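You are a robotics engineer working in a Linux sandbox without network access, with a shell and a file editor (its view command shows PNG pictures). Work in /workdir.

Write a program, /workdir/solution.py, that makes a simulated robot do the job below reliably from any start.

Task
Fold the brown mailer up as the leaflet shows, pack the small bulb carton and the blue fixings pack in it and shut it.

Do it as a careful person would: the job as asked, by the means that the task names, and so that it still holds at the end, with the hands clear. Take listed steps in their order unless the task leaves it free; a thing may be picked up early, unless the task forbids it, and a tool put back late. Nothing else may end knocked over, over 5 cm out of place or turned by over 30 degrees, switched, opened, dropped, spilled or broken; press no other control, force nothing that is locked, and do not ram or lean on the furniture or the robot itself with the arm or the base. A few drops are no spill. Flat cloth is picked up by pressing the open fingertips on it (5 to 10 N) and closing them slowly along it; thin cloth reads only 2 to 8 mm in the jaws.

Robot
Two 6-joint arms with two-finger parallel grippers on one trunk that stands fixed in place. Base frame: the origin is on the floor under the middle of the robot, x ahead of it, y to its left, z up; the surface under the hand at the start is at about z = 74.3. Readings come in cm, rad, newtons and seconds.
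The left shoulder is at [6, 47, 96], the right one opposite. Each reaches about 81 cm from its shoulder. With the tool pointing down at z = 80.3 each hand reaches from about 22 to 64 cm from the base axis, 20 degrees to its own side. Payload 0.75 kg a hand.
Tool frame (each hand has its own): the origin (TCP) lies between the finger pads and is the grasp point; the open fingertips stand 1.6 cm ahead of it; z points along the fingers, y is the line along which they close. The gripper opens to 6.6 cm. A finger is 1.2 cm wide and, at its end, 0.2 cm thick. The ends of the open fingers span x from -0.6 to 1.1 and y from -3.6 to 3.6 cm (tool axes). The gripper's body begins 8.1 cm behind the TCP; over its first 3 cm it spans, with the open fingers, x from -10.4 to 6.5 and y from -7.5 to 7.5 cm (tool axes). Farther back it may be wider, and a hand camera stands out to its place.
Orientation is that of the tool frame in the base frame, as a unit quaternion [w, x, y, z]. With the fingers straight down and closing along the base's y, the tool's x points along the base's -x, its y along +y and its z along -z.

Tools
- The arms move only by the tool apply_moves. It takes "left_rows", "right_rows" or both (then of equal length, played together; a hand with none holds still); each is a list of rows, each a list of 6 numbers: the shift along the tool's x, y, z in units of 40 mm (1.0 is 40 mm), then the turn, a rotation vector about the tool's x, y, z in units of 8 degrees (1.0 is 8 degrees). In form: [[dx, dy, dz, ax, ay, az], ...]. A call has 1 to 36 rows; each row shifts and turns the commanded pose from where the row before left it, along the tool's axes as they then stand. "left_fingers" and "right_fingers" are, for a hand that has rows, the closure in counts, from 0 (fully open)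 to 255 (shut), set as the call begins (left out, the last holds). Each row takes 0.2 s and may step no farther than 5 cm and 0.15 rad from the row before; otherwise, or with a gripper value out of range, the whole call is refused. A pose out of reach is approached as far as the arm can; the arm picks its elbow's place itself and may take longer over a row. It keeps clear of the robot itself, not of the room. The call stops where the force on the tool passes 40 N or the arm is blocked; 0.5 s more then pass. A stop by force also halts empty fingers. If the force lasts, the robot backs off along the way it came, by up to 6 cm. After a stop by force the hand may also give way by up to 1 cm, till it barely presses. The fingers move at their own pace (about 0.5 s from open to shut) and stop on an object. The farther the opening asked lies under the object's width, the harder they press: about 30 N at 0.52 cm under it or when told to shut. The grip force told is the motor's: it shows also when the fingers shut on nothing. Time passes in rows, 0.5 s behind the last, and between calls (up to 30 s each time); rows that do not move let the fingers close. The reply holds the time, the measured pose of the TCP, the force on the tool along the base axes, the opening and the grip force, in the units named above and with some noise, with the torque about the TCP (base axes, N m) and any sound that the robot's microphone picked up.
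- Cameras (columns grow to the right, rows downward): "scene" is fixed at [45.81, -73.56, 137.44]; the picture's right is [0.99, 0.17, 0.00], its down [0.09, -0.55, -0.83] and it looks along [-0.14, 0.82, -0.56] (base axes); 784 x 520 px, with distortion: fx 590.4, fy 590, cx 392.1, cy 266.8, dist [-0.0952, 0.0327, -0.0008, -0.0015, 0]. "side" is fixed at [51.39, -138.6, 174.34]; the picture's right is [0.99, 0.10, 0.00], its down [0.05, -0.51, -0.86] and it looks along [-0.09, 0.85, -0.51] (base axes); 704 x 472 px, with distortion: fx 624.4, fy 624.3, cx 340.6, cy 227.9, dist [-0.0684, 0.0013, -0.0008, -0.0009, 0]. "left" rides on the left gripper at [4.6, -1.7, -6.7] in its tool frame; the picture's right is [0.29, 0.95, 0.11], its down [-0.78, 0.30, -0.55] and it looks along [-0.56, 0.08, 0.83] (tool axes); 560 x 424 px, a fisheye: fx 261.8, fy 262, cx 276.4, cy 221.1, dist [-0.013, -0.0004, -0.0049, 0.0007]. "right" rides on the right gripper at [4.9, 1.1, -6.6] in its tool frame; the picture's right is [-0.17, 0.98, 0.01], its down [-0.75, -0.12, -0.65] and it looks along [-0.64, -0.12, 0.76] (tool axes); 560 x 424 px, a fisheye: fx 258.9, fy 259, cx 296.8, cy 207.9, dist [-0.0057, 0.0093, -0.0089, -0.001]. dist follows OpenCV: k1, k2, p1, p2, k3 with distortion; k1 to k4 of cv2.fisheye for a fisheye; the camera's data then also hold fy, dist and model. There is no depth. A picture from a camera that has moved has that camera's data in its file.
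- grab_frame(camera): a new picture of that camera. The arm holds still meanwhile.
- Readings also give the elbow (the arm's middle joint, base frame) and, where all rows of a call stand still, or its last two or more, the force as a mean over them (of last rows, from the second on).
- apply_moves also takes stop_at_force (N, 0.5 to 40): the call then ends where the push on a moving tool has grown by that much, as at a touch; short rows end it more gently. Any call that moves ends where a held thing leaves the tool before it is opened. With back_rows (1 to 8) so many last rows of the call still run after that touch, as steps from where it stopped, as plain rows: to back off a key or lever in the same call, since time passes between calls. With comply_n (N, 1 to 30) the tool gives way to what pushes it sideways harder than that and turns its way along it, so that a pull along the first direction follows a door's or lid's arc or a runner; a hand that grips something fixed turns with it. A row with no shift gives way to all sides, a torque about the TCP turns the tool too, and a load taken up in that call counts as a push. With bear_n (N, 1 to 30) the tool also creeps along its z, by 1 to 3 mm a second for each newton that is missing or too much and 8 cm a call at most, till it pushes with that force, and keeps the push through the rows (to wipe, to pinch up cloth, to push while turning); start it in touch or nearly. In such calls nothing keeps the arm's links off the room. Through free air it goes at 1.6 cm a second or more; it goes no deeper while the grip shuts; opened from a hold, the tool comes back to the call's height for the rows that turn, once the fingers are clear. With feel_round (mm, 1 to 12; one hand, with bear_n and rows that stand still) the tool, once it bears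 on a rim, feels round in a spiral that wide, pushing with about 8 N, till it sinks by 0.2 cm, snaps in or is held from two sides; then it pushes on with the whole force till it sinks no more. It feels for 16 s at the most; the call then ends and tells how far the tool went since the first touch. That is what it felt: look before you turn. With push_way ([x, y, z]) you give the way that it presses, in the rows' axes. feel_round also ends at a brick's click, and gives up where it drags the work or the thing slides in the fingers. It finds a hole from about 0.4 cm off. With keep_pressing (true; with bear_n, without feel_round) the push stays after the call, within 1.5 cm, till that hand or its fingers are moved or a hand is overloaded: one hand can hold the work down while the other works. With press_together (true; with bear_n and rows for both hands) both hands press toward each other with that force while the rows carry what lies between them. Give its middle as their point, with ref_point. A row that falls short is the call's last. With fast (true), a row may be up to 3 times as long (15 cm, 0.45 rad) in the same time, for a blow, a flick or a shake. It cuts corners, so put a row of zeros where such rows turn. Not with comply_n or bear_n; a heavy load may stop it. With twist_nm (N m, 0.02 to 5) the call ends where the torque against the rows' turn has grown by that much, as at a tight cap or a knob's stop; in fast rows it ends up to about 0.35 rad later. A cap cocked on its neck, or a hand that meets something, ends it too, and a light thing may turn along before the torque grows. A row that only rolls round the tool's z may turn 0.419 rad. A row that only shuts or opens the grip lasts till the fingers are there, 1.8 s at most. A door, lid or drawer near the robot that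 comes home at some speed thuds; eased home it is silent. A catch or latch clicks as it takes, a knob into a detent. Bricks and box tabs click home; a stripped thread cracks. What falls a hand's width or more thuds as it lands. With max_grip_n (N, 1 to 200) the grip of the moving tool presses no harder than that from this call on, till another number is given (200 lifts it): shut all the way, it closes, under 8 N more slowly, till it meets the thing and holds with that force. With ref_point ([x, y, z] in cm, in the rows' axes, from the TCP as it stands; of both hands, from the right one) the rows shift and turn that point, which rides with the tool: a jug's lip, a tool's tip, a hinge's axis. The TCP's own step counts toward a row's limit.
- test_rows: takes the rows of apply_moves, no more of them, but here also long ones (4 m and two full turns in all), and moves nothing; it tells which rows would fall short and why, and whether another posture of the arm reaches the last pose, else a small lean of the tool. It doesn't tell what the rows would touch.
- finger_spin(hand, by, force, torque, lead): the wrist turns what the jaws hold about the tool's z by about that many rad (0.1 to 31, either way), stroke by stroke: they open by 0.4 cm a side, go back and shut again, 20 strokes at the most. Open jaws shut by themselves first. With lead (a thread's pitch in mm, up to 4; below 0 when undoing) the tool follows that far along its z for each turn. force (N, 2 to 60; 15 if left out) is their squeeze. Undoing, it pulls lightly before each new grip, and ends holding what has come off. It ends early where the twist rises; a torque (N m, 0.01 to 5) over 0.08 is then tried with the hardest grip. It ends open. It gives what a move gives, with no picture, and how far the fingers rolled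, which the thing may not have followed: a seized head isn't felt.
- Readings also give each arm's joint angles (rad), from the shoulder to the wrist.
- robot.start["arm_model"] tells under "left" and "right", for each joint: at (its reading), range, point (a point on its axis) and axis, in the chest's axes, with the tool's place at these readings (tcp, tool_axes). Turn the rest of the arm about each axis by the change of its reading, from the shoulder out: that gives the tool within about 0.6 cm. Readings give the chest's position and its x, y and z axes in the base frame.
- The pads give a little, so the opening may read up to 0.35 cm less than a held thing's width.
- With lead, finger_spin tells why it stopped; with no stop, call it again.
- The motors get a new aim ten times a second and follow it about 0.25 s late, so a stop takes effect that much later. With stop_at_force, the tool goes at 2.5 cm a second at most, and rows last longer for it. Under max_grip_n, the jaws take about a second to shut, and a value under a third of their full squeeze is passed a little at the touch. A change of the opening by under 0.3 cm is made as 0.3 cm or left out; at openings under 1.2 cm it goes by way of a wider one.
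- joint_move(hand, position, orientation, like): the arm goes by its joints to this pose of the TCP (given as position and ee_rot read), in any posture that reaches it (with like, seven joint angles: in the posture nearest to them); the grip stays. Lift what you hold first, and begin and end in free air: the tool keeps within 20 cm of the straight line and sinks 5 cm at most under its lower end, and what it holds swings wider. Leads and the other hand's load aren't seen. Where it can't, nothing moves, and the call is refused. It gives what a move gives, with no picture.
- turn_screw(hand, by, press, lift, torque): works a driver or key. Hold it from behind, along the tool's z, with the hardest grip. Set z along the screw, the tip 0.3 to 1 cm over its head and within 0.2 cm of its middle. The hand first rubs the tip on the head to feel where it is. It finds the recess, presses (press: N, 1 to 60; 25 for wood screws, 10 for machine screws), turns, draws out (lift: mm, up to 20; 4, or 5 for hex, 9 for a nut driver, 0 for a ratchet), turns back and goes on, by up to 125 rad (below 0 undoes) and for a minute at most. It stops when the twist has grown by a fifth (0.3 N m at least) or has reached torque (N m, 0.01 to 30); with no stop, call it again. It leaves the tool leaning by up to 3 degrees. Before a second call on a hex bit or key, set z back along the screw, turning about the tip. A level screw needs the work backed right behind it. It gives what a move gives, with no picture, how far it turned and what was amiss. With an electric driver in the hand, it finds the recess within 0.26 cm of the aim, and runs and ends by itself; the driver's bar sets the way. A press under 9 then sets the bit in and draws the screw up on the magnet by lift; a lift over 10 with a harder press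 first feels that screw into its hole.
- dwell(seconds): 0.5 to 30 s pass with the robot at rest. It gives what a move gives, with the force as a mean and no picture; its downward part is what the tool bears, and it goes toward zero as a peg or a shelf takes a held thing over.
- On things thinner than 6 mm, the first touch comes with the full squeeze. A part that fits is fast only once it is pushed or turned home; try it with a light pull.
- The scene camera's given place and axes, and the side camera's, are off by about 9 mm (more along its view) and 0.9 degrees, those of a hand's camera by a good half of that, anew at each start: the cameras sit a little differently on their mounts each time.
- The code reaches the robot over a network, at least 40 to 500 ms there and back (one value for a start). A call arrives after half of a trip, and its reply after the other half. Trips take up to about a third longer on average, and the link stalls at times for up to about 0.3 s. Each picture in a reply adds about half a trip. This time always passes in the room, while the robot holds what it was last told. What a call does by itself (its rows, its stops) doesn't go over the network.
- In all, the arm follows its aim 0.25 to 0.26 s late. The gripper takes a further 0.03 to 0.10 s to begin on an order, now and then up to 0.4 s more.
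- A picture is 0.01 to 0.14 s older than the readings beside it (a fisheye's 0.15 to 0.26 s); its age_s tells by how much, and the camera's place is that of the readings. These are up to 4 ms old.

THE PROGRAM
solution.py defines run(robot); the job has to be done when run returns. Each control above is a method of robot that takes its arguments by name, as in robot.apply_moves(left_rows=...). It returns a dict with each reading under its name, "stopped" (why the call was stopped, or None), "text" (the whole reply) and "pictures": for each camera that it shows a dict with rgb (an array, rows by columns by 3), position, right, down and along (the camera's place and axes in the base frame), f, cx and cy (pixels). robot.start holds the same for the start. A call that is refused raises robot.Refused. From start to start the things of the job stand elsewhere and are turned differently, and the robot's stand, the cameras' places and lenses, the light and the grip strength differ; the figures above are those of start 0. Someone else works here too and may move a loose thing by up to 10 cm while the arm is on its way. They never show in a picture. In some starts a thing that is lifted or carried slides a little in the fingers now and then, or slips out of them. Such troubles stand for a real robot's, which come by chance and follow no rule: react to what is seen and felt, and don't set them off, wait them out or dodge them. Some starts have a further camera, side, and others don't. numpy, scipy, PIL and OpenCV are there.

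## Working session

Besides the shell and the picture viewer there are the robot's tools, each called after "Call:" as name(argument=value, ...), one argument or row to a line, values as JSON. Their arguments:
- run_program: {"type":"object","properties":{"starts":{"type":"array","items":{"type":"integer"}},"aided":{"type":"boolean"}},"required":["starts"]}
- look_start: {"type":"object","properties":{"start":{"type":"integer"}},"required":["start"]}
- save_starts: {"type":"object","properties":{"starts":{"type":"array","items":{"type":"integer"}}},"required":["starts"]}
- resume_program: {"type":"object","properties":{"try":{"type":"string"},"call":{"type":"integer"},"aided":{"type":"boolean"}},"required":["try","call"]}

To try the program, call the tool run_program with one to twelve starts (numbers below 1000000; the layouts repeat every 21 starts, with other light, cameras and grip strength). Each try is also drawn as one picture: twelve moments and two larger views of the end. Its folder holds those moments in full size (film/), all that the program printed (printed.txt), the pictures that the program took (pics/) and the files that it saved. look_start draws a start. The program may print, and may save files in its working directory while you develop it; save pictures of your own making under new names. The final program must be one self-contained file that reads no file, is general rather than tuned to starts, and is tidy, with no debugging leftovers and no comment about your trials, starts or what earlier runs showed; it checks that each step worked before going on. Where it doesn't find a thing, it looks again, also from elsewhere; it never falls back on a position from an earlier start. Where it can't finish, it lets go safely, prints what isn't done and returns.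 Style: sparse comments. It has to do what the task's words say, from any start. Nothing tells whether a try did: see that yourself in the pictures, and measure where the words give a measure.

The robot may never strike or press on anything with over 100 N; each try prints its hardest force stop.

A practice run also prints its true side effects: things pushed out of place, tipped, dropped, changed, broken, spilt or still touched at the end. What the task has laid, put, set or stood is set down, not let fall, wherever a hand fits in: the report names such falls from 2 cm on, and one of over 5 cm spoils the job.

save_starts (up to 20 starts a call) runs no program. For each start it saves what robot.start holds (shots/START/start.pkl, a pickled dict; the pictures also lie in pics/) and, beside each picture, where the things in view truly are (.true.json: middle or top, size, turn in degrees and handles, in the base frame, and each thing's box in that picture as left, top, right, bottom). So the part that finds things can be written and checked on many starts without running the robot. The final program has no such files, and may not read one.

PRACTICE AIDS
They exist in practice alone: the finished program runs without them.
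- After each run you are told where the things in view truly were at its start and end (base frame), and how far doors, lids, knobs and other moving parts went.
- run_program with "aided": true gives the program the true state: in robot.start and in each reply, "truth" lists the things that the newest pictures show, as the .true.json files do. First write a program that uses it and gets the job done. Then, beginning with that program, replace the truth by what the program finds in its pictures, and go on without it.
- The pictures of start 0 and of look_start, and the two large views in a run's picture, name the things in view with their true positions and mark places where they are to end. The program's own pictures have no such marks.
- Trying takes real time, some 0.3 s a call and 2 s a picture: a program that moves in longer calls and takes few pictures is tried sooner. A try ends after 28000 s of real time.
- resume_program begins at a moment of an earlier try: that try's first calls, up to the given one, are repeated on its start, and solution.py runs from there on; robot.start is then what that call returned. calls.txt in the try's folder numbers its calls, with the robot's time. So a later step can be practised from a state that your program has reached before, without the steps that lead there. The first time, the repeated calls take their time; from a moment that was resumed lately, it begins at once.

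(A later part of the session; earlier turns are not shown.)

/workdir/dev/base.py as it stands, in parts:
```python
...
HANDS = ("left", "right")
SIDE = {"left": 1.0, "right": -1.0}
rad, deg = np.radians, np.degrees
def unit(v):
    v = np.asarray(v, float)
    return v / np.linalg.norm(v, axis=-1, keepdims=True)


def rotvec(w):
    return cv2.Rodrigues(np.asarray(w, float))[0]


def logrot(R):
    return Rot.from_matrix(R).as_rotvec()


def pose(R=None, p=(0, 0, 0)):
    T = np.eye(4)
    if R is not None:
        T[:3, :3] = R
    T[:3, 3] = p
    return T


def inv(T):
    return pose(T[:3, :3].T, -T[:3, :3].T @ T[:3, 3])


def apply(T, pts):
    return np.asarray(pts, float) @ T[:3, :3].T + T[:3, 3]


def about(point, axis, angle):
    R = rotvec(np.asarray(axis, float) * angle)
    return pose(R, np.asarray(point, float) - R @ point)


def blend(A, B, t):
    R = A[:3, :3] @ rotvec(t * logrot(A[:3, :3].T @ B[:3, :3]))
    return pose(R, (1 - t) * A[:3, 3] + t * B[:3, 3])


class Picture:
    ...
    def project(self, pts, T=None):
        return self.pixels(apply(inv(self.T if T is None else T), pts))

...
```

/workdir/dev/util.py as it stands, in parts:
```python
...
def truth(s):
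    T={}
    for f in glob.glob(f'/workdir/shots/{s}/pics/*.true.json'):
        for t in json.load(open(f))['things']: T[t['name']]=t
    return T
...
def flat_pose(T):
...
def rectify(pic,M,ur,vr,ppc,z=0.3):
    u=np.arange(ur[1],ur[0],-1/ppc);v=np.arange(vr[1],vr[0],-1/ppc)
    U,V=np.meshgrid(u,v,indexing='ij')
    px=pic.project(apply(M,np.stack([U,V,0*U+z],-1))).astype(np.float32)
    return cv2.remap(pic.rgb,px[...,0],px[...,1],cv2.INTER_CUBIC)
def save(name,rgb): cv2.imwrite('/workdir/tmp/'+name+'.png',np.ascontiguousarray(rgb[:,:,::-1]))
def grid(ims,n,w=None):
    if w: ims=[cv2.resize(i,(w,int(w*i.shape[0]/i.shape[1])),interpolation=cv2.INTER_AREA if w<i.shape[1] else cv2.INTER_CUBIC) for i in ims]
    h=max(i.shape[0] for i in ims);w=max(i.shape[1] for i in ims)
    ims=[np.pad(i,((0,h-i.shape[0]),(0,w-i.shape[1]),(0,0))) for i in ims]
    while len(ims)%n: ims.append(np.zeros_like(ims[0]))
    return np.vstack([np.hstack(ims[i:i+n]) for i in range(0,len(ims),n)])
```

View /workdir/tmp/a.png

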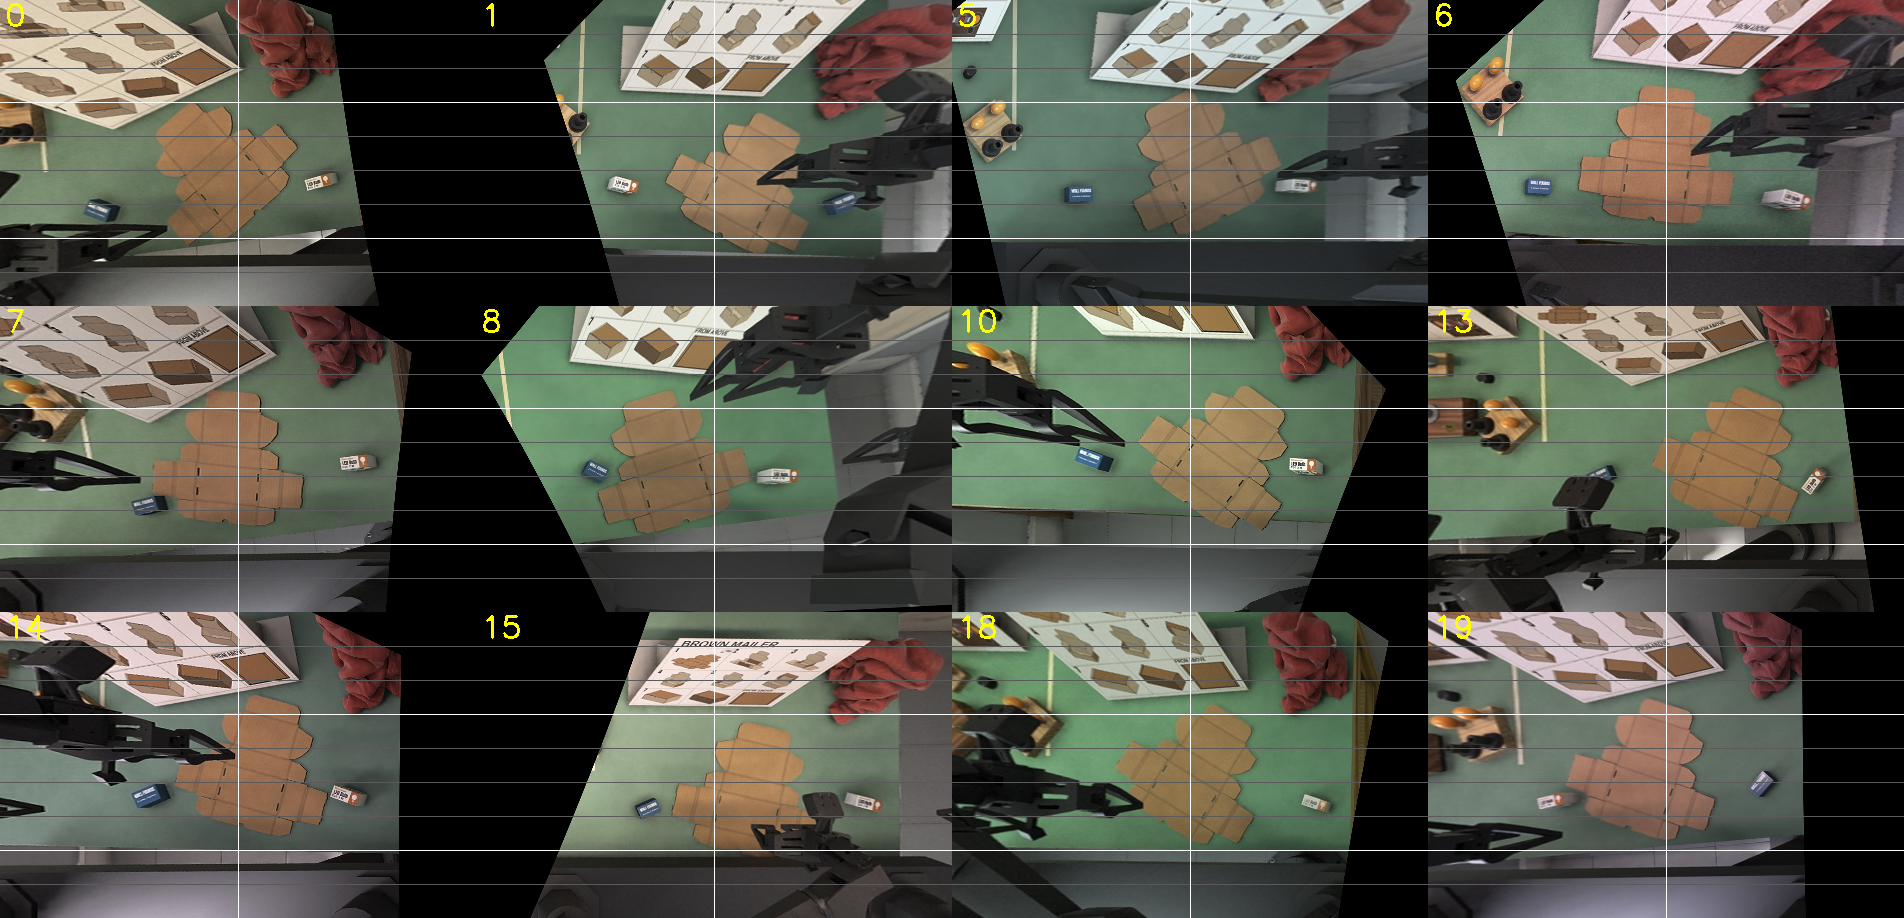

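```bash
cd /workdir; cat > dev/kin.py <<'E'
from base import *

UPPER, FORE, WRIST, CRANK = 30.59, 30.0, 20.0, 0.1974


def shoulder(hand):
    return np.array([6.0, 47.0 * SIDE[hand], 96.0])


def joints(hand, T, flip=False):
    """Elbow-up joint angles for a tool pose, and the distance from shoulder to wrist."""
    w = T[:3, 3] - WRIST * T[:3, 2] - shoulder(hand)
    far = np.linalg.norm(w)
    d = min(far, UPPER + FORE - 1e-3)
    waist = np.arctan2(w[1], w[0])
    lean = np.arctan2(np.hypot(w[0], w[1]), w[2])
    upper = lean - np.arccos((UPPER ** 2 + d * d - FORE ** 2) / (2 * UPPER * d)) - CRANK
    fore = lean + np.arccos((FORE ** 2 + d * d - UPPER ** 2) / (2 * FORE * d))
    R = (rotvec(Z * waist) @ rotvec(Y * fore)).T @ T[:3, :3]
    s = -1.0 if flip else 1.0
    pitch = s * np.arccos(np.clip(R[2, 2], -1, 1))
    roll = np.arctan2(s * R[1, 2], s * R[0, 2])
    spin = np.arctan2(s * R[2, 1], -s * R[2, 0])
    m = -SIDE[hand]
    return np.array([m * waist, upper, fore - upper, m * roll, pitch, m * spin]), far


def frame(z, x):
    z = unit(z)
    x = unit(np.asarray(x, float) - np.dot(x, z) * z)
    return np.array([x, np.cross(z, x), z]).T


def read_pose(reply, hand):
    w, x, y, z = reply[hand + "_ee_rot"]
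    return pose(Rot.from_quat([x, y, z, w]).as_matrix(), reply[hand + "_position"])
E
cat > dev/exp.py <<'E'
import sys; sys.path.insert(0,'/workdir/dev')
from util import *
from kin import *
SH={'front wall':'F','back wall':'B','lid':'L','tuck flap':'T'}
for n in ('left','right'):
    for a,b in (('front ear','fe'),('back ear','be'),('outer wall','o'),('wall top','t'),('inner wall','i'),('lid wing','w')): SH[n+' '+a]=n[0]+b
class Bot:
    def __init__(s,robot):
        s.r=robot; s.last=robot.start; s.log=[]; s.T={}
        s.cmd={h:read_pose(robot.start,h) for h in HANDS}; s.take(robot.start); s.n=0
    def take(s,r):
        s.fresh={t['name']:t for t in r.get('truth',[])}; s.T.update(s.fresh)
    def meas(s,h): return read_pose(s.last,h)
    def ang(s):
        m=s.fresh.get('brown mailer')
        return (f"M{m['centre']} {m['yaw']} t{m['tilt']} " if m else '')+' '.join(f"{SH[n[13:]]}={t['now']:.0f}" for n,t in sorted(s.fresh.items()) if 'now' in t and 'mailer' in n and abs(t['now'])>0.6)
    def pic(s,cam,tag=''):
        r=s.r.grab_frame(camera=cam); s.take(r); s.n+=1
        s.log.append(dict(kind='pic',cam=cam,tag=tag,n=s.n,pic=r['pictures'][cam],truth=s.fresh,last={k:v for k,v in s.last.items() if k not in('pictures','truth','text')}))
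        return Picture(r['pictures'][cam])
    def go(s,step=2.0,turn=0.12,grip=None,**kw):
        paths={h:kw.pop(h) for h in HANDS if h in kw}
        paths={h:([p] if isinstance(p,np.ndarray) and p.ndim==2 else list(p)) for h,p in paths.items()}
        seq={h:[] for h in paths}; cur={h:s.cmd[h] for h in paths}
        for i in range(max(map(len,paths.values()))):
            tg={h:p[min(i,len(p)-1)] for h,p in paths.items()}
            n=max(1,*[int(np.ceil(max(np.linalg.norm(tg[h][:3,3]-cur[h][:3,3])/step,np.linalg.norm(logrot(cur[h][:3,:3].T@tg[h][:3,:3]))/turn)-1e-6)) for h in paths])
            for h in paths: seq[h]+=[blend(cur[h],tg[h],(k+1)/n) for k in range(n)]
            cur=tg
        N=len(next(iter(seq.values())))
        for a in range(0,N,36):
            args=dict(kw)
            for h in paths:
                rows=[]
                for T in seq[h][a:a+36]:
                    D=inv(s.cmd[h])@T; rows.append([*map(float,D[:3,3]/4),*map(float,logrot(D[:3,:3])/rad(8))]); s.cmd[h]=T
                args[h+'_rows']=rows
                if grip and h in grip: args[h+'_fingers']=int(round(255*(1-grip[h]/6.6)))
            r=s.r.apply_moves(**args); s.last=r; s.take(r); s.n+=1
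            s.log.append(dict(kind='move',n=s.n,cmd=dict(s.cmd),truth=s.fresh,last={k:v for k,v in r.items() if k not in('pictures','truth')}))
            extra=[l for l in r['text'].split('\n') if not l.startswith(('time','left_','right_','chest','left joints','right joints'))]
            if extra or r['stopped']: print('   !',s.n,r['stopped'],extra)
            if r['stopped']:
                for h in paths: s.cmd[h]=s.meas(h)
                break
        return r
    def settle(s,n=2,**tg):
        for _ in range(n):
            new={}
            for h,T in tg.items():
                m=s.meas(h); c=s.cmd[h]
                new[h]=pose(T[:3,:3]@m[:3,:3].T@c[:3,:3],c[:3,3]+0.8*(T[:3,3]-m[:3,3]))
            s.go(**new)
    def say(s,tag,h):
        m=s.meas(h);c=s.cmd[h]
        print(s.n,tag,h[0],'tip',apply(m,[0,0,1.6]),'lag',m[:3,3]-c[:3,3],deg(logrot(m[:3,:3]@c[:3,:3].T)).round(1),'F',s.last[h+'_contact_force'],s.ang())
    def dump(s): pickle.dump(s.log,open('log.pkl','wb'))
def out(h,p):
    d=np.asarray(p,float)-shoulder(h); d[2]=0; return unit(d)
def nat(h,p,tilt=0,roll=0):
    o=out(h,p); z=-Z*np.cos(rad(tilt))+o*np.sin(rad(tilt))
    return pose(frame(z,-o-Z*np.sin(rad(tilt)))@rotvec(Z*rad(roll)),p)
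def tip(R,p): return pose(R,np.asarray(p,float)-1.6*R[:,2])
E
cat > solution.py <<'E'
import sys; sys.path.insert(0,'/workdir/dev')
from exp import *
def run(robot):
    b=Bot(robot)
    try: main(b)
    finally: b.dump()
def main(b):
    for h in HANDS: print(joints(h,b.meas(h)), b.last[h+'_joint angles'])
    for i,(x,y,z,t,r) in enumerate([(36,20,92,0,0),(40,13,86,0,0),(30,14,84,-10,0),(48,15,84,15,30),(38,24,80,25,-40),(38,13,80,10,70)]):
        b.go(left=nat('left',(x,y+3,z),t,r),right=nat('right',(x,-y+3,z),t,-r),step=3)
        for h in HANDS: b.say('',h); print(joints(h,b.meas(h)), b.last[h+'_joint angles']); b.pic(h,'blank')
        if i in (0,4): b.pic('scene')
    b.go(left=pose(frame((0.8,0,-0.6),(0,0,-1)),(56,8,98)),right=nat('right',(36,-25,92)),step=3)
    b.pic('left','leaflet')
    b.go(left=nat('left',(36,25,92)),step=3)
    for roll,g in ((0,0),(90,0),(90,6.6),(45,3)):
        b.go(left=pose(frame((0,-0.9,-0.5),(0,0,-1)),(36,6,86)),right=pose(frame(-Z,-Y)@rotvec(Z*rad(90+roll if roll==0 else roll-90)),(36,-9,82)),grip={'right':g},step=3)
        b.go(right=b.cmd['right'])
        b.pic('left','finger'); b.pic('right','own'); b.pic('scene')
E
```

```text
(no output)
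```

Call:
run_program(
  starts=[7],
  aided=true,
)

```text
start 7: the program ran to its end; ended at 41 s after 43 calls; force stops 0; side effects: none; picture: runs/003_start7/film.png
truly, at the start (base frame, cm): brown mailer middle [37.5, 1.9, 74.7], turned -97.0 degrees; small bulb carton middle [43.1, -37.7, 76.2], turned -83.0 degrees; brown mailer inside top [37.9, 1.8, 74.9], turned -97.0 degrees; blue fixings pack middle [31.7, 23.7, 75.5], turned -77.0 degrees; brown mailer right inner wall middle [35.4, -16.7, 74.7], turned to 0.0 degrees (shut 90.0, open 0.0); brown mailer right wall top middle [35.8, -13.5, 74.7], turned to 0.0 degrees (shut 90.0, open 0.0); brown mailer right outer wall middle [36.2, -10.3, 74.7], turned to -0.0 degrees (shut 90.0, open 0.0); brown mailer left front ear middle [30.7, 14.1, 74.7], turned to -0.0 degrees (shut 90.0, open 0.0); brown mailer right back ear middle [44.4, -10.3, 74.7], turned to 0.0 degrees (shut 90.0, open 0.0); brown mailer left outer wall middle [38.9, 14.0, 74.7], turned to -0.0 degrees (shut 90.0, open 0.0); brown mailer left wall top middle [39.3, 17.3, 74.7], turned to 0.0 degrees (shut 90.0, open 0.0); brown mailer left inner wall middle [39.7, 20.4, 74.7], turned to 0.0 degrees (shut 90.0, open 0.0); brown mailer right front ear middle [28.1, -8.5, 74.7], turned to -0.0 degrees (shut 90.0, open 0.0); brown mailer front wall middle [29.3, 2.8, 74.7], turned to 0.0 degrees (shut 90.0, open 0.0); brown mailer left back ear middle [46.9, 12.2, 74.7], turned to 0.0 degrees (shut 90.0, open 0.0); brown mailer right lid wing middle [52.8, -10.3, 74.7], turned to 0.0 degrees (shut 90.0, open 0.0)
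truly, at the end (base frame, cm): brown mailer middle [37.5, 1.9, 74.7], turned -97.0 degrees; small bulb carton middle [43.1, -37.7, 76.2], turned -83.0 degrees; brown mailer inside top [37.9, 1.8, 74.9], turned -97.0 degrees; blue fixings pack middle [31.7, 23.7, 75.5], turned -77.0 degrees; brown mailer right outer wall middle [36.2, -10.3, 74.7], turned to -0.0 degrees (shut 90.0, open 0.0); brown mailer right wall top middle [35.8, -13.5, 74.7], turned to 0.0 degrees (shut 90.0, open 0.0); brown mailer right inner wall middle [35.4, -16.7, 74.7], turned to 0.0 degrees (shut 90.0, open 0.0); brown mailer right front ear middle [28.1, -8.5, 74.7], turned to -0.0 degrees (shut 90.0, open 0.0); brown mailer right back ear middle [44.4, -10.3, 74.7], turned to 0.0 degrees (shut 90.0, open 0.0); brown mailer front wall middle [29.3, 2.8, 74.7], turned to 0.0 degrees (shut 90.0, open 0.0); brown mailer left outer wall middle [38.9, 14.0, 74.7], turned to -0.0 degrees (shut 90.0, open 0.0); brown mailer left front ear middle [30.7, 14.1, 74.7], turned to -0.0 degrees (shut 90.0, open 0.0); brown mailer back wall middle [45.8, 0.9, 74.7], turned to -0.0 degrees (shut 90.0, open 0.0); brown mailer left wall top middle [39.3, 17.3, 74.7], turned to 0.0 degrees (shut 90.0, open 0.0); brown mailer left back ear middle [46.9, 12.2, 74.7], turned to 0.0 degrees (shut 90.0, open 0.0); brown mailer right lid wing middle [52.8, -10.3, 74.7], turned to 0.0 degrees (shut 90.0, open 0.0)
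truly, parts that move: brown mailer right inner wall turns from 90 (shut) to 0 (open) degrees: 0 at the start, 0 to 0 on the way, 0 at the end; brown mailer right wall top turns from 90 (shut) to 0 (open) degrees: 0 at the start, 0 to 0 on the way, 0 at the end; brown mailer right outer wall turns from 90 (shut) to 0 (open) degrees: -0 at the start, -0 to -0 on the way, -0 at the end; brown mailer left front ear turns from 90 (shut) to 0 (open) degrees: -0 at the start, -0 to -0 on the way, -0 at the end; brown mailer right back ear turns from 90 (shut) to 0 (open) degrees: 0 at the start, 0 to 0 on the way, 0 at the end; brown mailer left outer wall turns from 90 (shut) to 0 (open) degrees: -0 at the start, -0 to -0 on the way, -0 at the end; brown mailer left wall top turns from 90 (shut) to 0 (open) degrees: 0 at the start, 0 to 0 on the way, 0 at the end; brown mailer left inner wall turns from 90 (shut) to 0 (open) degrees: 0 at the start, 0 to 0 on the way, 0 at the end
[39.7  16.33 84.42] lag [-0.29  0.33  0.02] [-0.1  0.3  0.2] F [-4.7, 4.7, 0.9] M[37.5, 1.9, 74.7] -97.0 t0 
(array([ 0.74,  0.47,  1.58,  0.01,  1.09, -0.  ]), np.float64(46.70740286181663)) [0.737, 0.478, 0.0, 1.574, 0.005, 1.094, -0.003]
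6  r tip [ 39.96 -10.1   84.56] lag [-0.04 -0.1   0.16] [-0.1 -0.  -0.3] F [-6.7, -6.8, -0.9] M[37.5, 1.9, 74.7] -97.0 t0 
(array([ 0.83,  0.62,  1.33, -0.  ,  1.2 ,  0.01]), np.float64(51.18336458017707)) [0.827, 0.618, 0.0, 1.325, -0.002, 1.203, 0.005]
8  l tip [29.96 17.07 81.87] lag [ 0.13 -0.15 -0.55] [ 0.2 -0.   0.1] F [4.6, -6.0, -3.5] M[37.5, 1.9, 74.7] -97.0 t0 
(array([ 0.9 ,  0.43,  1.77, -0.  ,  1.12,  0.  ]), np.float64(42.72812778139559)) [0.897, 0.429, 0.0, 1.772, -0.002, 1.117, 0.002]
9  r tip [ 29.83 -11.39  81.73] lag [-0.01 -0.14 -0.7 ] [-0.6  0.1  0.1] F [4.5, 8.0, -2.3] M[37.5, 1.9, 74.7] -97.0 t0 
(array([ 0.98,  0.56,  1.55, -0.  ,  1.22,  0.  ]), np.float64(47.312863103892255)) [0.983, 0.56, 0.0, 1.546, -0.003, 1.22, 0.0]
11  l tip [48.11 18.04 82.68] lag [-0.22  0.27  0.23] [-0.   0.5  0.5] F [-5.8, 3.7, 1.0] M[37.5, 1.9, 74.7] -97.0 t0 
(array([ 0.6 ,  0.52,  1.6 ,  0.  ,  0.77, -0.52]), np.float64(46.28456576849533)) [0.602, 0.518, 0.0, 1.597, 0.002, 0.773, -0.52]
12  r tip [ 48.01 -12.11  82.62] lag [-0.3  -0.36  0.17] [-0.4  0.4 -0.3] F [-6.3, -5.3, 0.5] M[37.5, 1.9, 74.7] -97.0 t0 
(array([ 0.69,  0.62,  1.41, -0.  ,  0.86, -0.52]), np.float64(49.806723959045065)) [0.695, 0.625, 0.0, 1.407, -0.003, 0.86, -0.517]
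14  l tip [38.59 26.45 78.35] lag [ 0.03 -0.19 -0.2 ] [ 0.1  0.4 -0.5] F [4.8, -3.4, -3.2] M[37.5, 1.9, 74.7] -97.0 t0 
(array([0.56, 0.26, 2.32, 0.04, 0.13, 0.65]), np.float64(29.60540169739841)) [0.56, 0.265, 0.0, 2.316, 0.047, 0.133, 0.644]
15  r tip [ 38.53 -20.47  78.19] lag [ 0.02  0.12 -0.35] [-0.6  0.7 -0. ] F [5.4, 5.1, -4.3] M[37.5, 1.9, 74.7] -97.0 t0 
(array([ 0.68,  0.34,  2.18, -0.01,  0.2 ,  0.71]), np.float64(33.208668292792694)) [0.684, 0.342, 0.0, 2.176, 0.002, 0.202, 0.7]
18  l tip [38.22 15.8  78.67] lag [0.02 0.   0.24] [-0.4 -0.1  0.7] F [-4.1, 4.0, 1.0] M[37.5, 1.9, 74.7] -97.0 t0 
(array([ 0.77,  0.46,  1.85,  0.  ,  0.65, -1.21]), np.float64(41.16714458663071)) [0.768, 0.468, 0.0, 1.843, 0.003, 0.651, -1.213]
19  r tip [38.14 -9.8  78.62] lag [-0.04 -0.01  0.2 ] [-0.   0.1 -0.2] F [-4.6, -6.2, 1.5] M[37.5, 1.9, 74.7] -97.0 t0 
(array([ 0.86,  0.58,  1.63,  0.  ,  0.76, -1.22]), np.float64(45.611577082933636)) [0.857, 0.579, 0.0, 1.635, 0.002, 0.754, -1.218]
```

```bash
cd /workdir; cat >> dev/util.py <<'E'
def rundir(n): return sorted(glob.glob(f'/workdir/runs/{int(n):03d}_*'))[0]
def load(n): return pickle.load(open(rundir(n)+'/log.pkl','rb'))
def label(im,t):
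    im=im.copy(); cv2.putText(im,str(t),(5,18),0,0.55,(255,255,0),2); return im
E
cat > dev/show.py <<'E'
from util import *
import argparse
a=argparse.ArgumentParser(); a.add_argument('run'); a.add_argument('-c',default=''); a.add_argument('-t',default=''); a.add_argument('-n',type=int,default=3); a.add_argument('-w',type=int,default=560); a.add_argument('-s',default=':'); a.add_argument('-z',type=float,default=0)
a=a.parse_args()
L=[e for e in load(a.run) if e['kind']=='pic' and (not a.c or e['cam'] in a.c.split(',')) and any(t in e['tag'] for t in a.t.split(','))]
L=eval('L['+a.s+']') if ':' in a.s else [L[int(i)] for i in a.s.split(',')]
ims=[]
for e in L:
    p=Picture(e['pic']); im=p.rgb
    if a.z and e['cam'] in('scene','side'):
        c=np.array(e['M'][:3,3] if e.get('M') is not None else e['truth'].get('brown mailer',{'centre':[36,0,74]})['centre'])+[2,0,5]
        x,y=p.project(c); r=a.z*p.f[0]/np.linalg.norm(c-p.T[:3,3]); k=a.w/(2*r)
        im=cv2.warpAffine(im,np.array([[k,0,a.w/2-k*x],[0,k,a.w*.378-k*y]]),(a.w,int(a.w*.757)),flags=cv2.INTER_CUBIC)
    im=cv2.resize(im,(a.w,int(a.w*im.shape[0]/im.shape[1])),interpolation=cv2.INTER_AREA if a.w<im.shape[1] else cv2.INTER_CUBIC)
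    im=(255*(im/255.)**0.8).astype(np.uint8)
    ims.append(label(im,f"{e['n']} {e['cam']} {e['tag']}"))
save('a',grid(ims,a.n)); print(len(ims))
E
python3 dev/show.py 3 -t blank -n 4 -w 450; cp tmp/a.png tmp/b.png;  python3 dev/show.py 3 -t finger,own,leaflet -n 3 -w 620
```

```text
12
9
```

View /workdir/tmp/b.png

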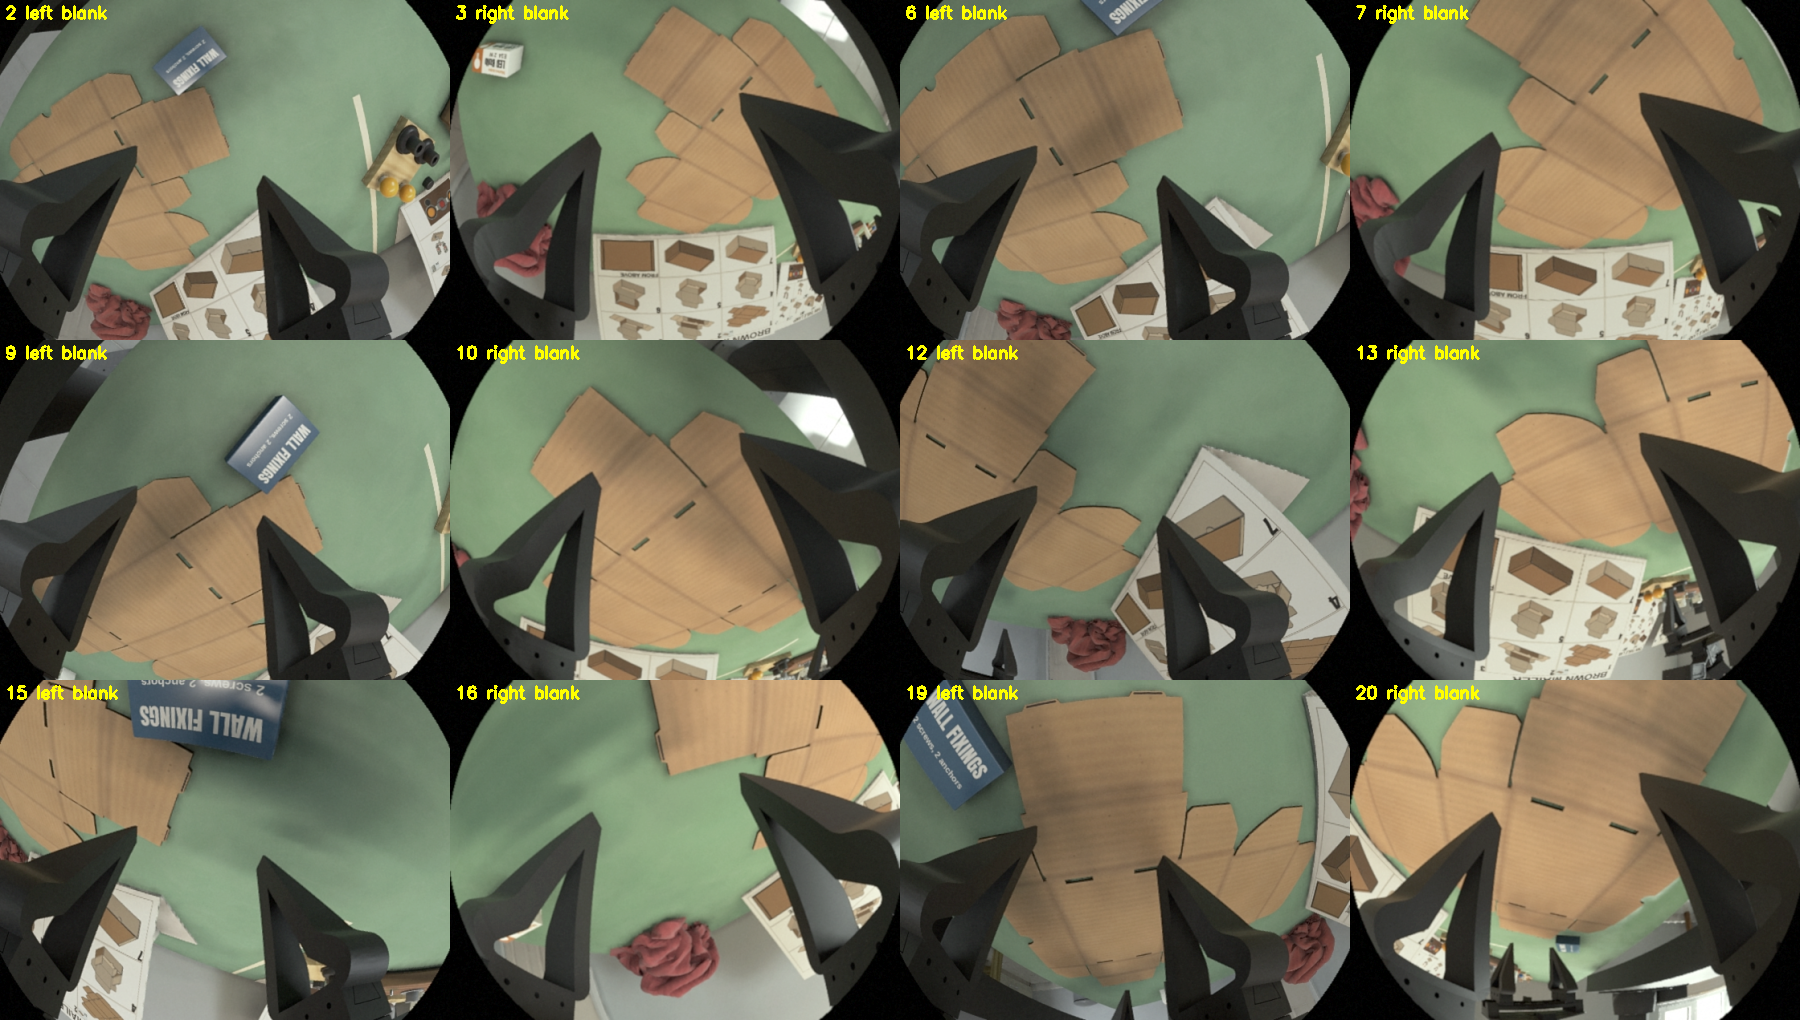

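View /workdir/tmp/a.png

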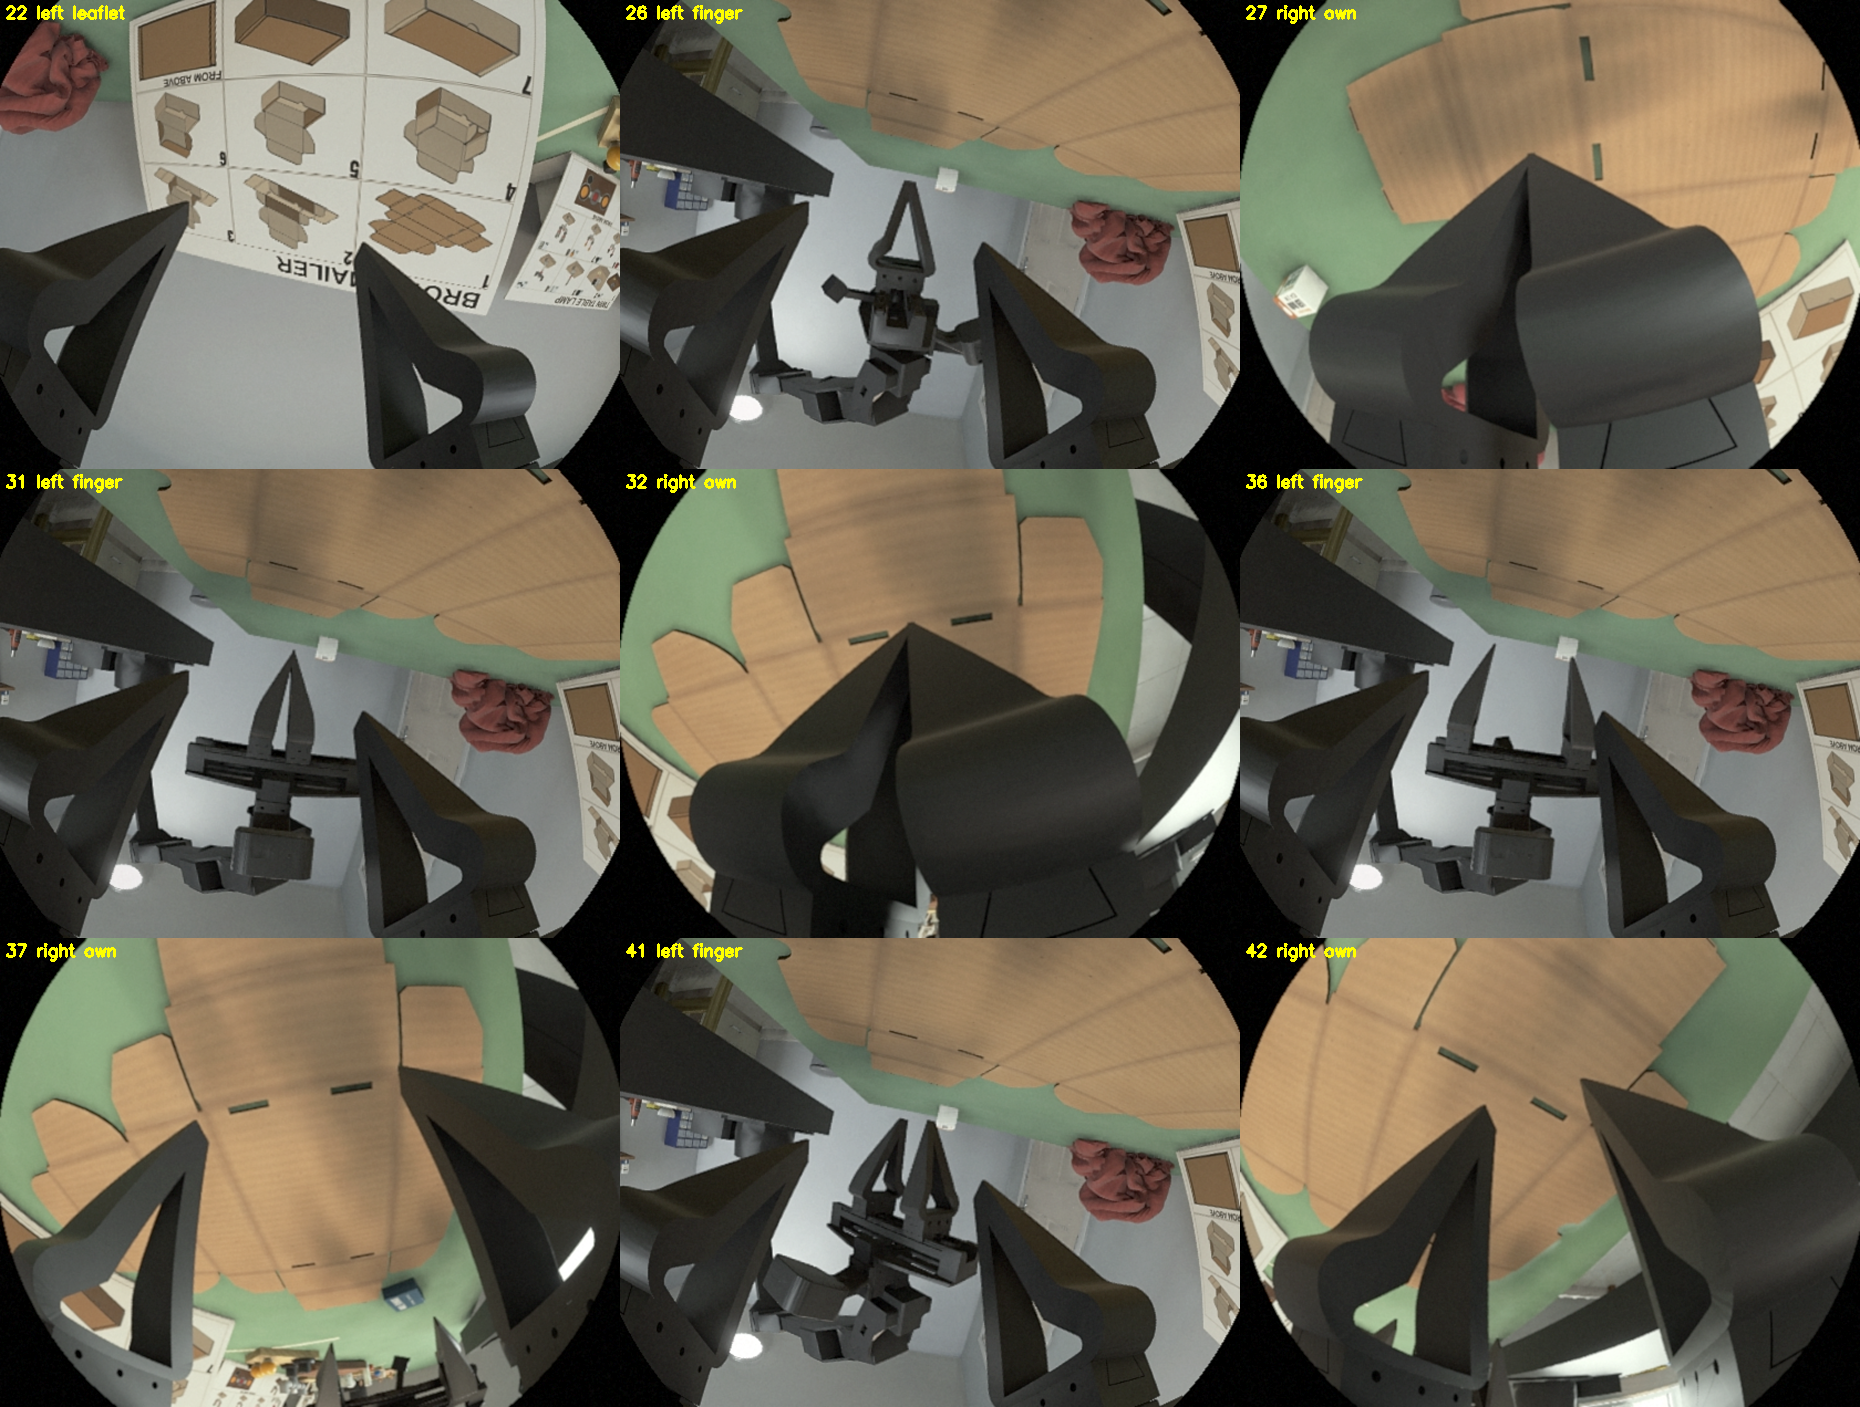

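```bash
cd /workdir; cat > tmp/a.py <<'E'
import sys; sys.path.insert(0,'dev')
from exp import *
L=[e for e in load(3) if e['kind']=='pic' and e['tag']=='finger']
ims=[]
for e,ax in zip(L[:3],(0,1,1)):
    T=read_pose(e['last'],'right'); p=Picture(e['pic'])
    ppc=26
    a=np.arange(-12,12,1/ppc); z=np.arange(-24,4,1/ppc)
    A,Zz=np.meshgrid(a,z); P=np.zeros(A.shape+(3,)); P[...,ax]=A; P[...,2]=Zz
    px=p.project(apply(T,P)).astype(np.float32)
    im=cv2.remap(p.rgb,px[...,0],px[...,1],cv2.INTER_CUBIC); im=(255*(im/255.)**0.6).astype(np.uint8)
    o=im.copy()
    for k in range(-12,12): cv2.line(o,((k+12)*ppc,0),((k+12)*ppc,2000),(255,0,0) if k%5==0 else (0,0,255),1)
    for k in range(-24,4): cv2.line(o,(0,(k+24)*ppc),(2000,(k+24)*ppc),(255,0,0) if k%5==0 else (0,0,255),1)
    ims.append(cv2.addWeighted(im,.75,o,.25,0)); print(apply(inv(T),p.T[:3,3]))
save('a',grid(ims,3))
E
python3 tmp/a.py
```

```text
[ 0.87 23.59 -2.18]
[-23.48   1.01  -2.27]
[-23.48   1.    -2.27]
```

View /workdir/tmp/a.png

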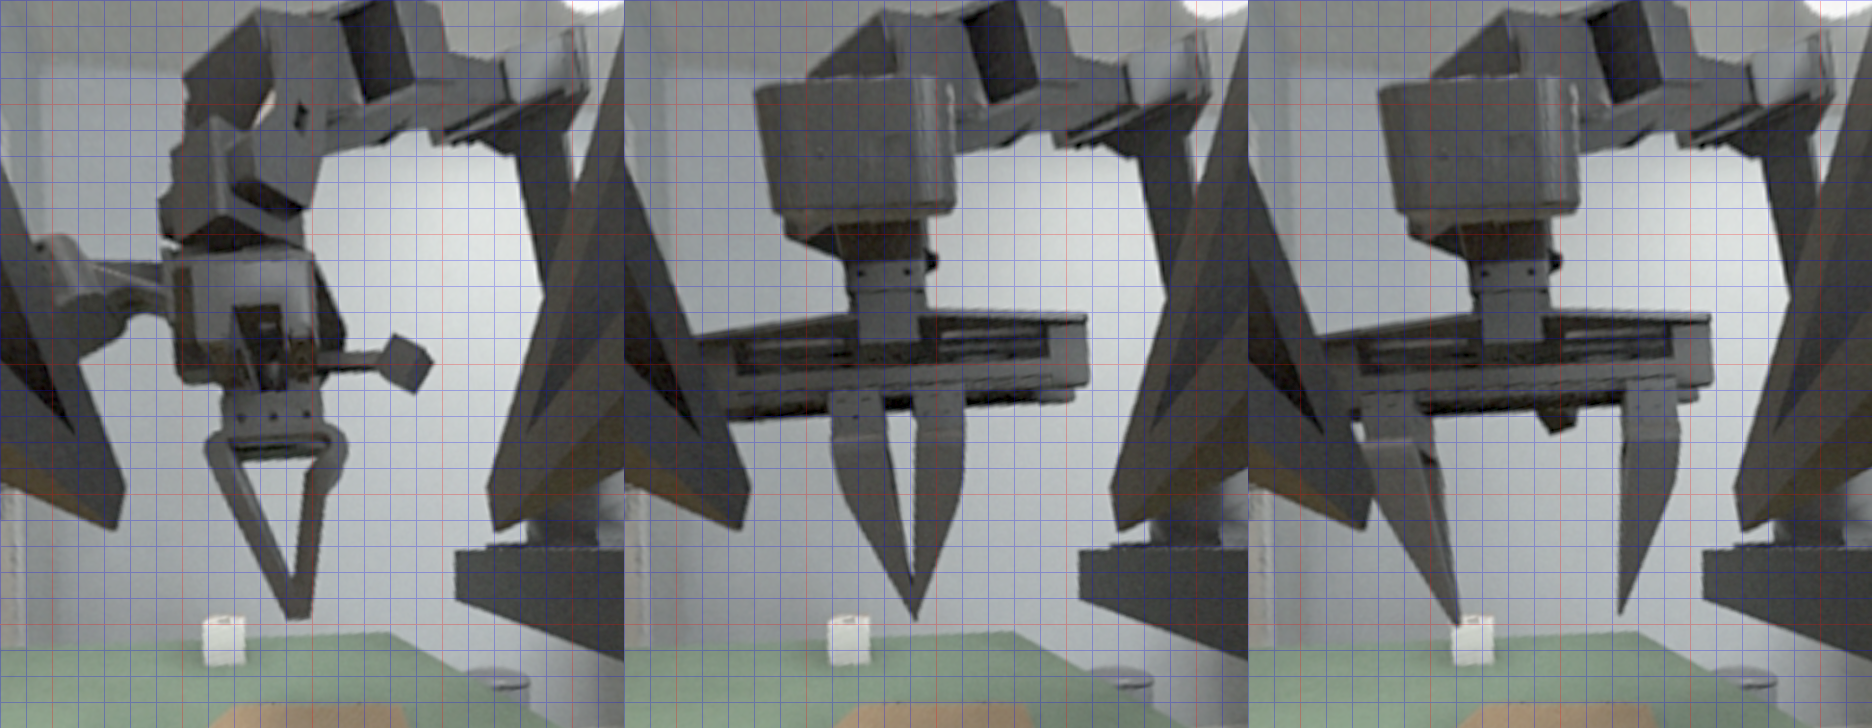

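```bash
cd /workdir; cat > tmp/a.py <<'E'
import sys; sys.path.insert(0,'dev')
from exp import *
from scipy.optimize import least_squares
L=[e for e in load(3) if e['kind']=='pic' and e['tag']=='blank']
M=flat_pose(truth(7))
half=[(-11.15,1.2),(-11.15,9),(-10.75,9),(-10.75,12),(-9,13.7),(-6,13.7),(-5.6,13),(-5.4,13),(-5.4,15.3),(-4.9,15.4),(-4.9,21.2),(4.9,21.2),(4.9,15.4),(5.4,15.3),(5.4,13),(5.6,13),(6,13.7),(9,13.7),(10.75,12),(10.75,9),(11.2,9),(11.5,8.3),(13,10.5),(15,11.8),(17.5,12.46),(20,12.46),(21.5,8.2),(21.7,7.9),(25.5,7.7),(26.83,6.3),(26.83,0)]
P=np.array(half+[(u,-v) for u,v in half[::-1][1:]])
S=np.vstack([np.linspace(a,b,max(1,int(np.linalg.norm(b-a)/0.3)),endpoint=False) for a,b in zip(P[:-1],P[1:])]); S=apply(M,np.c_[S,0*S[:,0]+.3])
from scipy.ndimage import map_coordinates
ims=[];out_=[]
for e in L:
    p=Picture(e['pic']); f=cv2.GaussianBlur(p.rgb.astype(np.float32),(0,0),0.7)
    br=((f[...,0]-f[...,1])/(f[...,0]+f[...,1]+1)>0.0)&(f[...,0]>90); gr=(f[...,1]-f[...,0]>8)&(f[...,1]>70)
    gr=cv2.morphologyEx(gr.astype(np.uint8),cv2.MORPH_OPEN,np.ones((3,3)))
    edge=(cv2.dilate(gr,np.ones((7,7)))>0)&br&(cv2.erode(br.astype(np.uint8),np.ones((3,3)))==0)
    D=cv2.distanceTransform((~edge).astype(np.uint8),cv2.DIST_L2,5)
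    T0=read_pose(e['last'],e['cam'])
    def Tc(x): return pose(None,x[3:])@about(T0[:3,3],x[:3],1)@p.T
    def res(x):
        px=p.project(S,Tc(x)); return np.r_[map_coordinates(D,[px[:,1],px[:,0]],order=1,mode='nearest'),x[:3]*20,x[3:]*2]
    x=np.zeros(6)
    for sc in (12,5,2,1): x=least_squares(res,x,loss='arctan',f_scale=sc,diff_step=None,x_scale=[.01]*3+[.2]*3).x
    print(e['n'],e['cam'],deg(x[:3]),'tool',deg(T0[:3,:3].T@x[:3]),x[3:],'tool',T0[:3,:3].T@x[3:],(res(x)<1.5).sum())
    p.T=Tc(x); out_.append(p)
pickle.dump(out_,open('tmp/fit3.pkl','wb'))
ims=[]
for i,ur,vr in ((1,(-13,10),(-23,1)),(3,(4,28),(-23,1))):
    ppc=40
    im=rectify(out_[i],M,ur,vr,ppc); o=im.copy()
    for k in range(ur[0],ur[1]): cv2.line(o,(0,(ur[1]-k)*ppc),(2000,(ur[1]-k)*ppc),(255,0,0) if k%5==0 else (0,0,255),1); cv2.putText(o,str(k),(0,(ur[1]-k)*ppc),0,.5,(0,0,0),2)
    for k in range(vr[0],vr[1]): cv2.line(o,((vr[1]-k)*ppc,0),((vr[1]-k)*ppc,2000),(255,0,0) if k%5==0 else (0,0,255),1); cv2.putText(o,str(-k),((vr[1]-k)*ppc,15),0,.5,(0,0,0),2)
    ims.append(cv2.addWeighted(im,.65,o,.35,0))
save('a',grid(ims,2))
E
python3 tmp/a.py
```

```text
2 left [ 2.96 -1.65 -1.71] tool [-3.35  0.56  1.69] [-0.57  0.8   0.93] tool [ 0.95  0.27 -0.93] 306
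3 right [ 1.25  2.73 -0.43] tool [-2.81  1.07  0.46] [ 0.29  1.12 -0.43] tool [-0.99  0.6   0.44] 280
6 left [ 2.45 -1.38 -1.95] tool [-2.75  0.63  1.94] [-0.48  0.93  0.94] tool [ 0.99  0.36 -0.94] 254
7 right [ 1.12  2.72 -0.85] tool [-2.76  1.03  0.84] [ 0.23  1.07 -0.37] tool [-0.94  0.55  0.37] 205
9 left [ 2.62 -1.8  -1.51] tool [-3.26  0.91  0.96] [0.03 0.75 0.99] tool [ 0.73  0.5  -0.87] 185
10 right [ 0.73  2.75 -0.82] tool [-2.8   0.91  0.31] [ 0.06  0.98 -0.62] tool [-0.95  0.49  0.45] 210
12 left [ 4.13 -2.48 -1.75] tool [-3.51  2.34  2.91] [-0.72  0.58  0.9 ] tool [ 0.61 -0.27 -1.1 ] 135
13 right [-0.63  3.17 -0.05] tool [-2.7   1.73  0.43] [0.49 1.18 0.1 ] tool [-1.27 -0.04  0.18] 153
15 left [ 2.19 -0.2  -2.66] tool [-1.16  0.34  3.23] [-1.76 -0.04  0.51] tool [ 1.49 -0.03 -1.07] 126
16 right [-0.3   1.13 -2.93] tool [1.27 0.33 2.87] [0.96 0.31 0.07] tool [-0.92  0.29  0.32] 95
19 left [ 1.8  -1.71 -2.05] tool [-0.71  1.95  2.46] [0.52 0.87 0.87] tool [ 0.95  0.28 -0.9 ] 247
20 right [ 0.26  2.65 -0.46] tool [-2.16 -1.4   0.83] [-0.46  0.54 -0.36] tool [-0.67  0.21  0.37] 256
```

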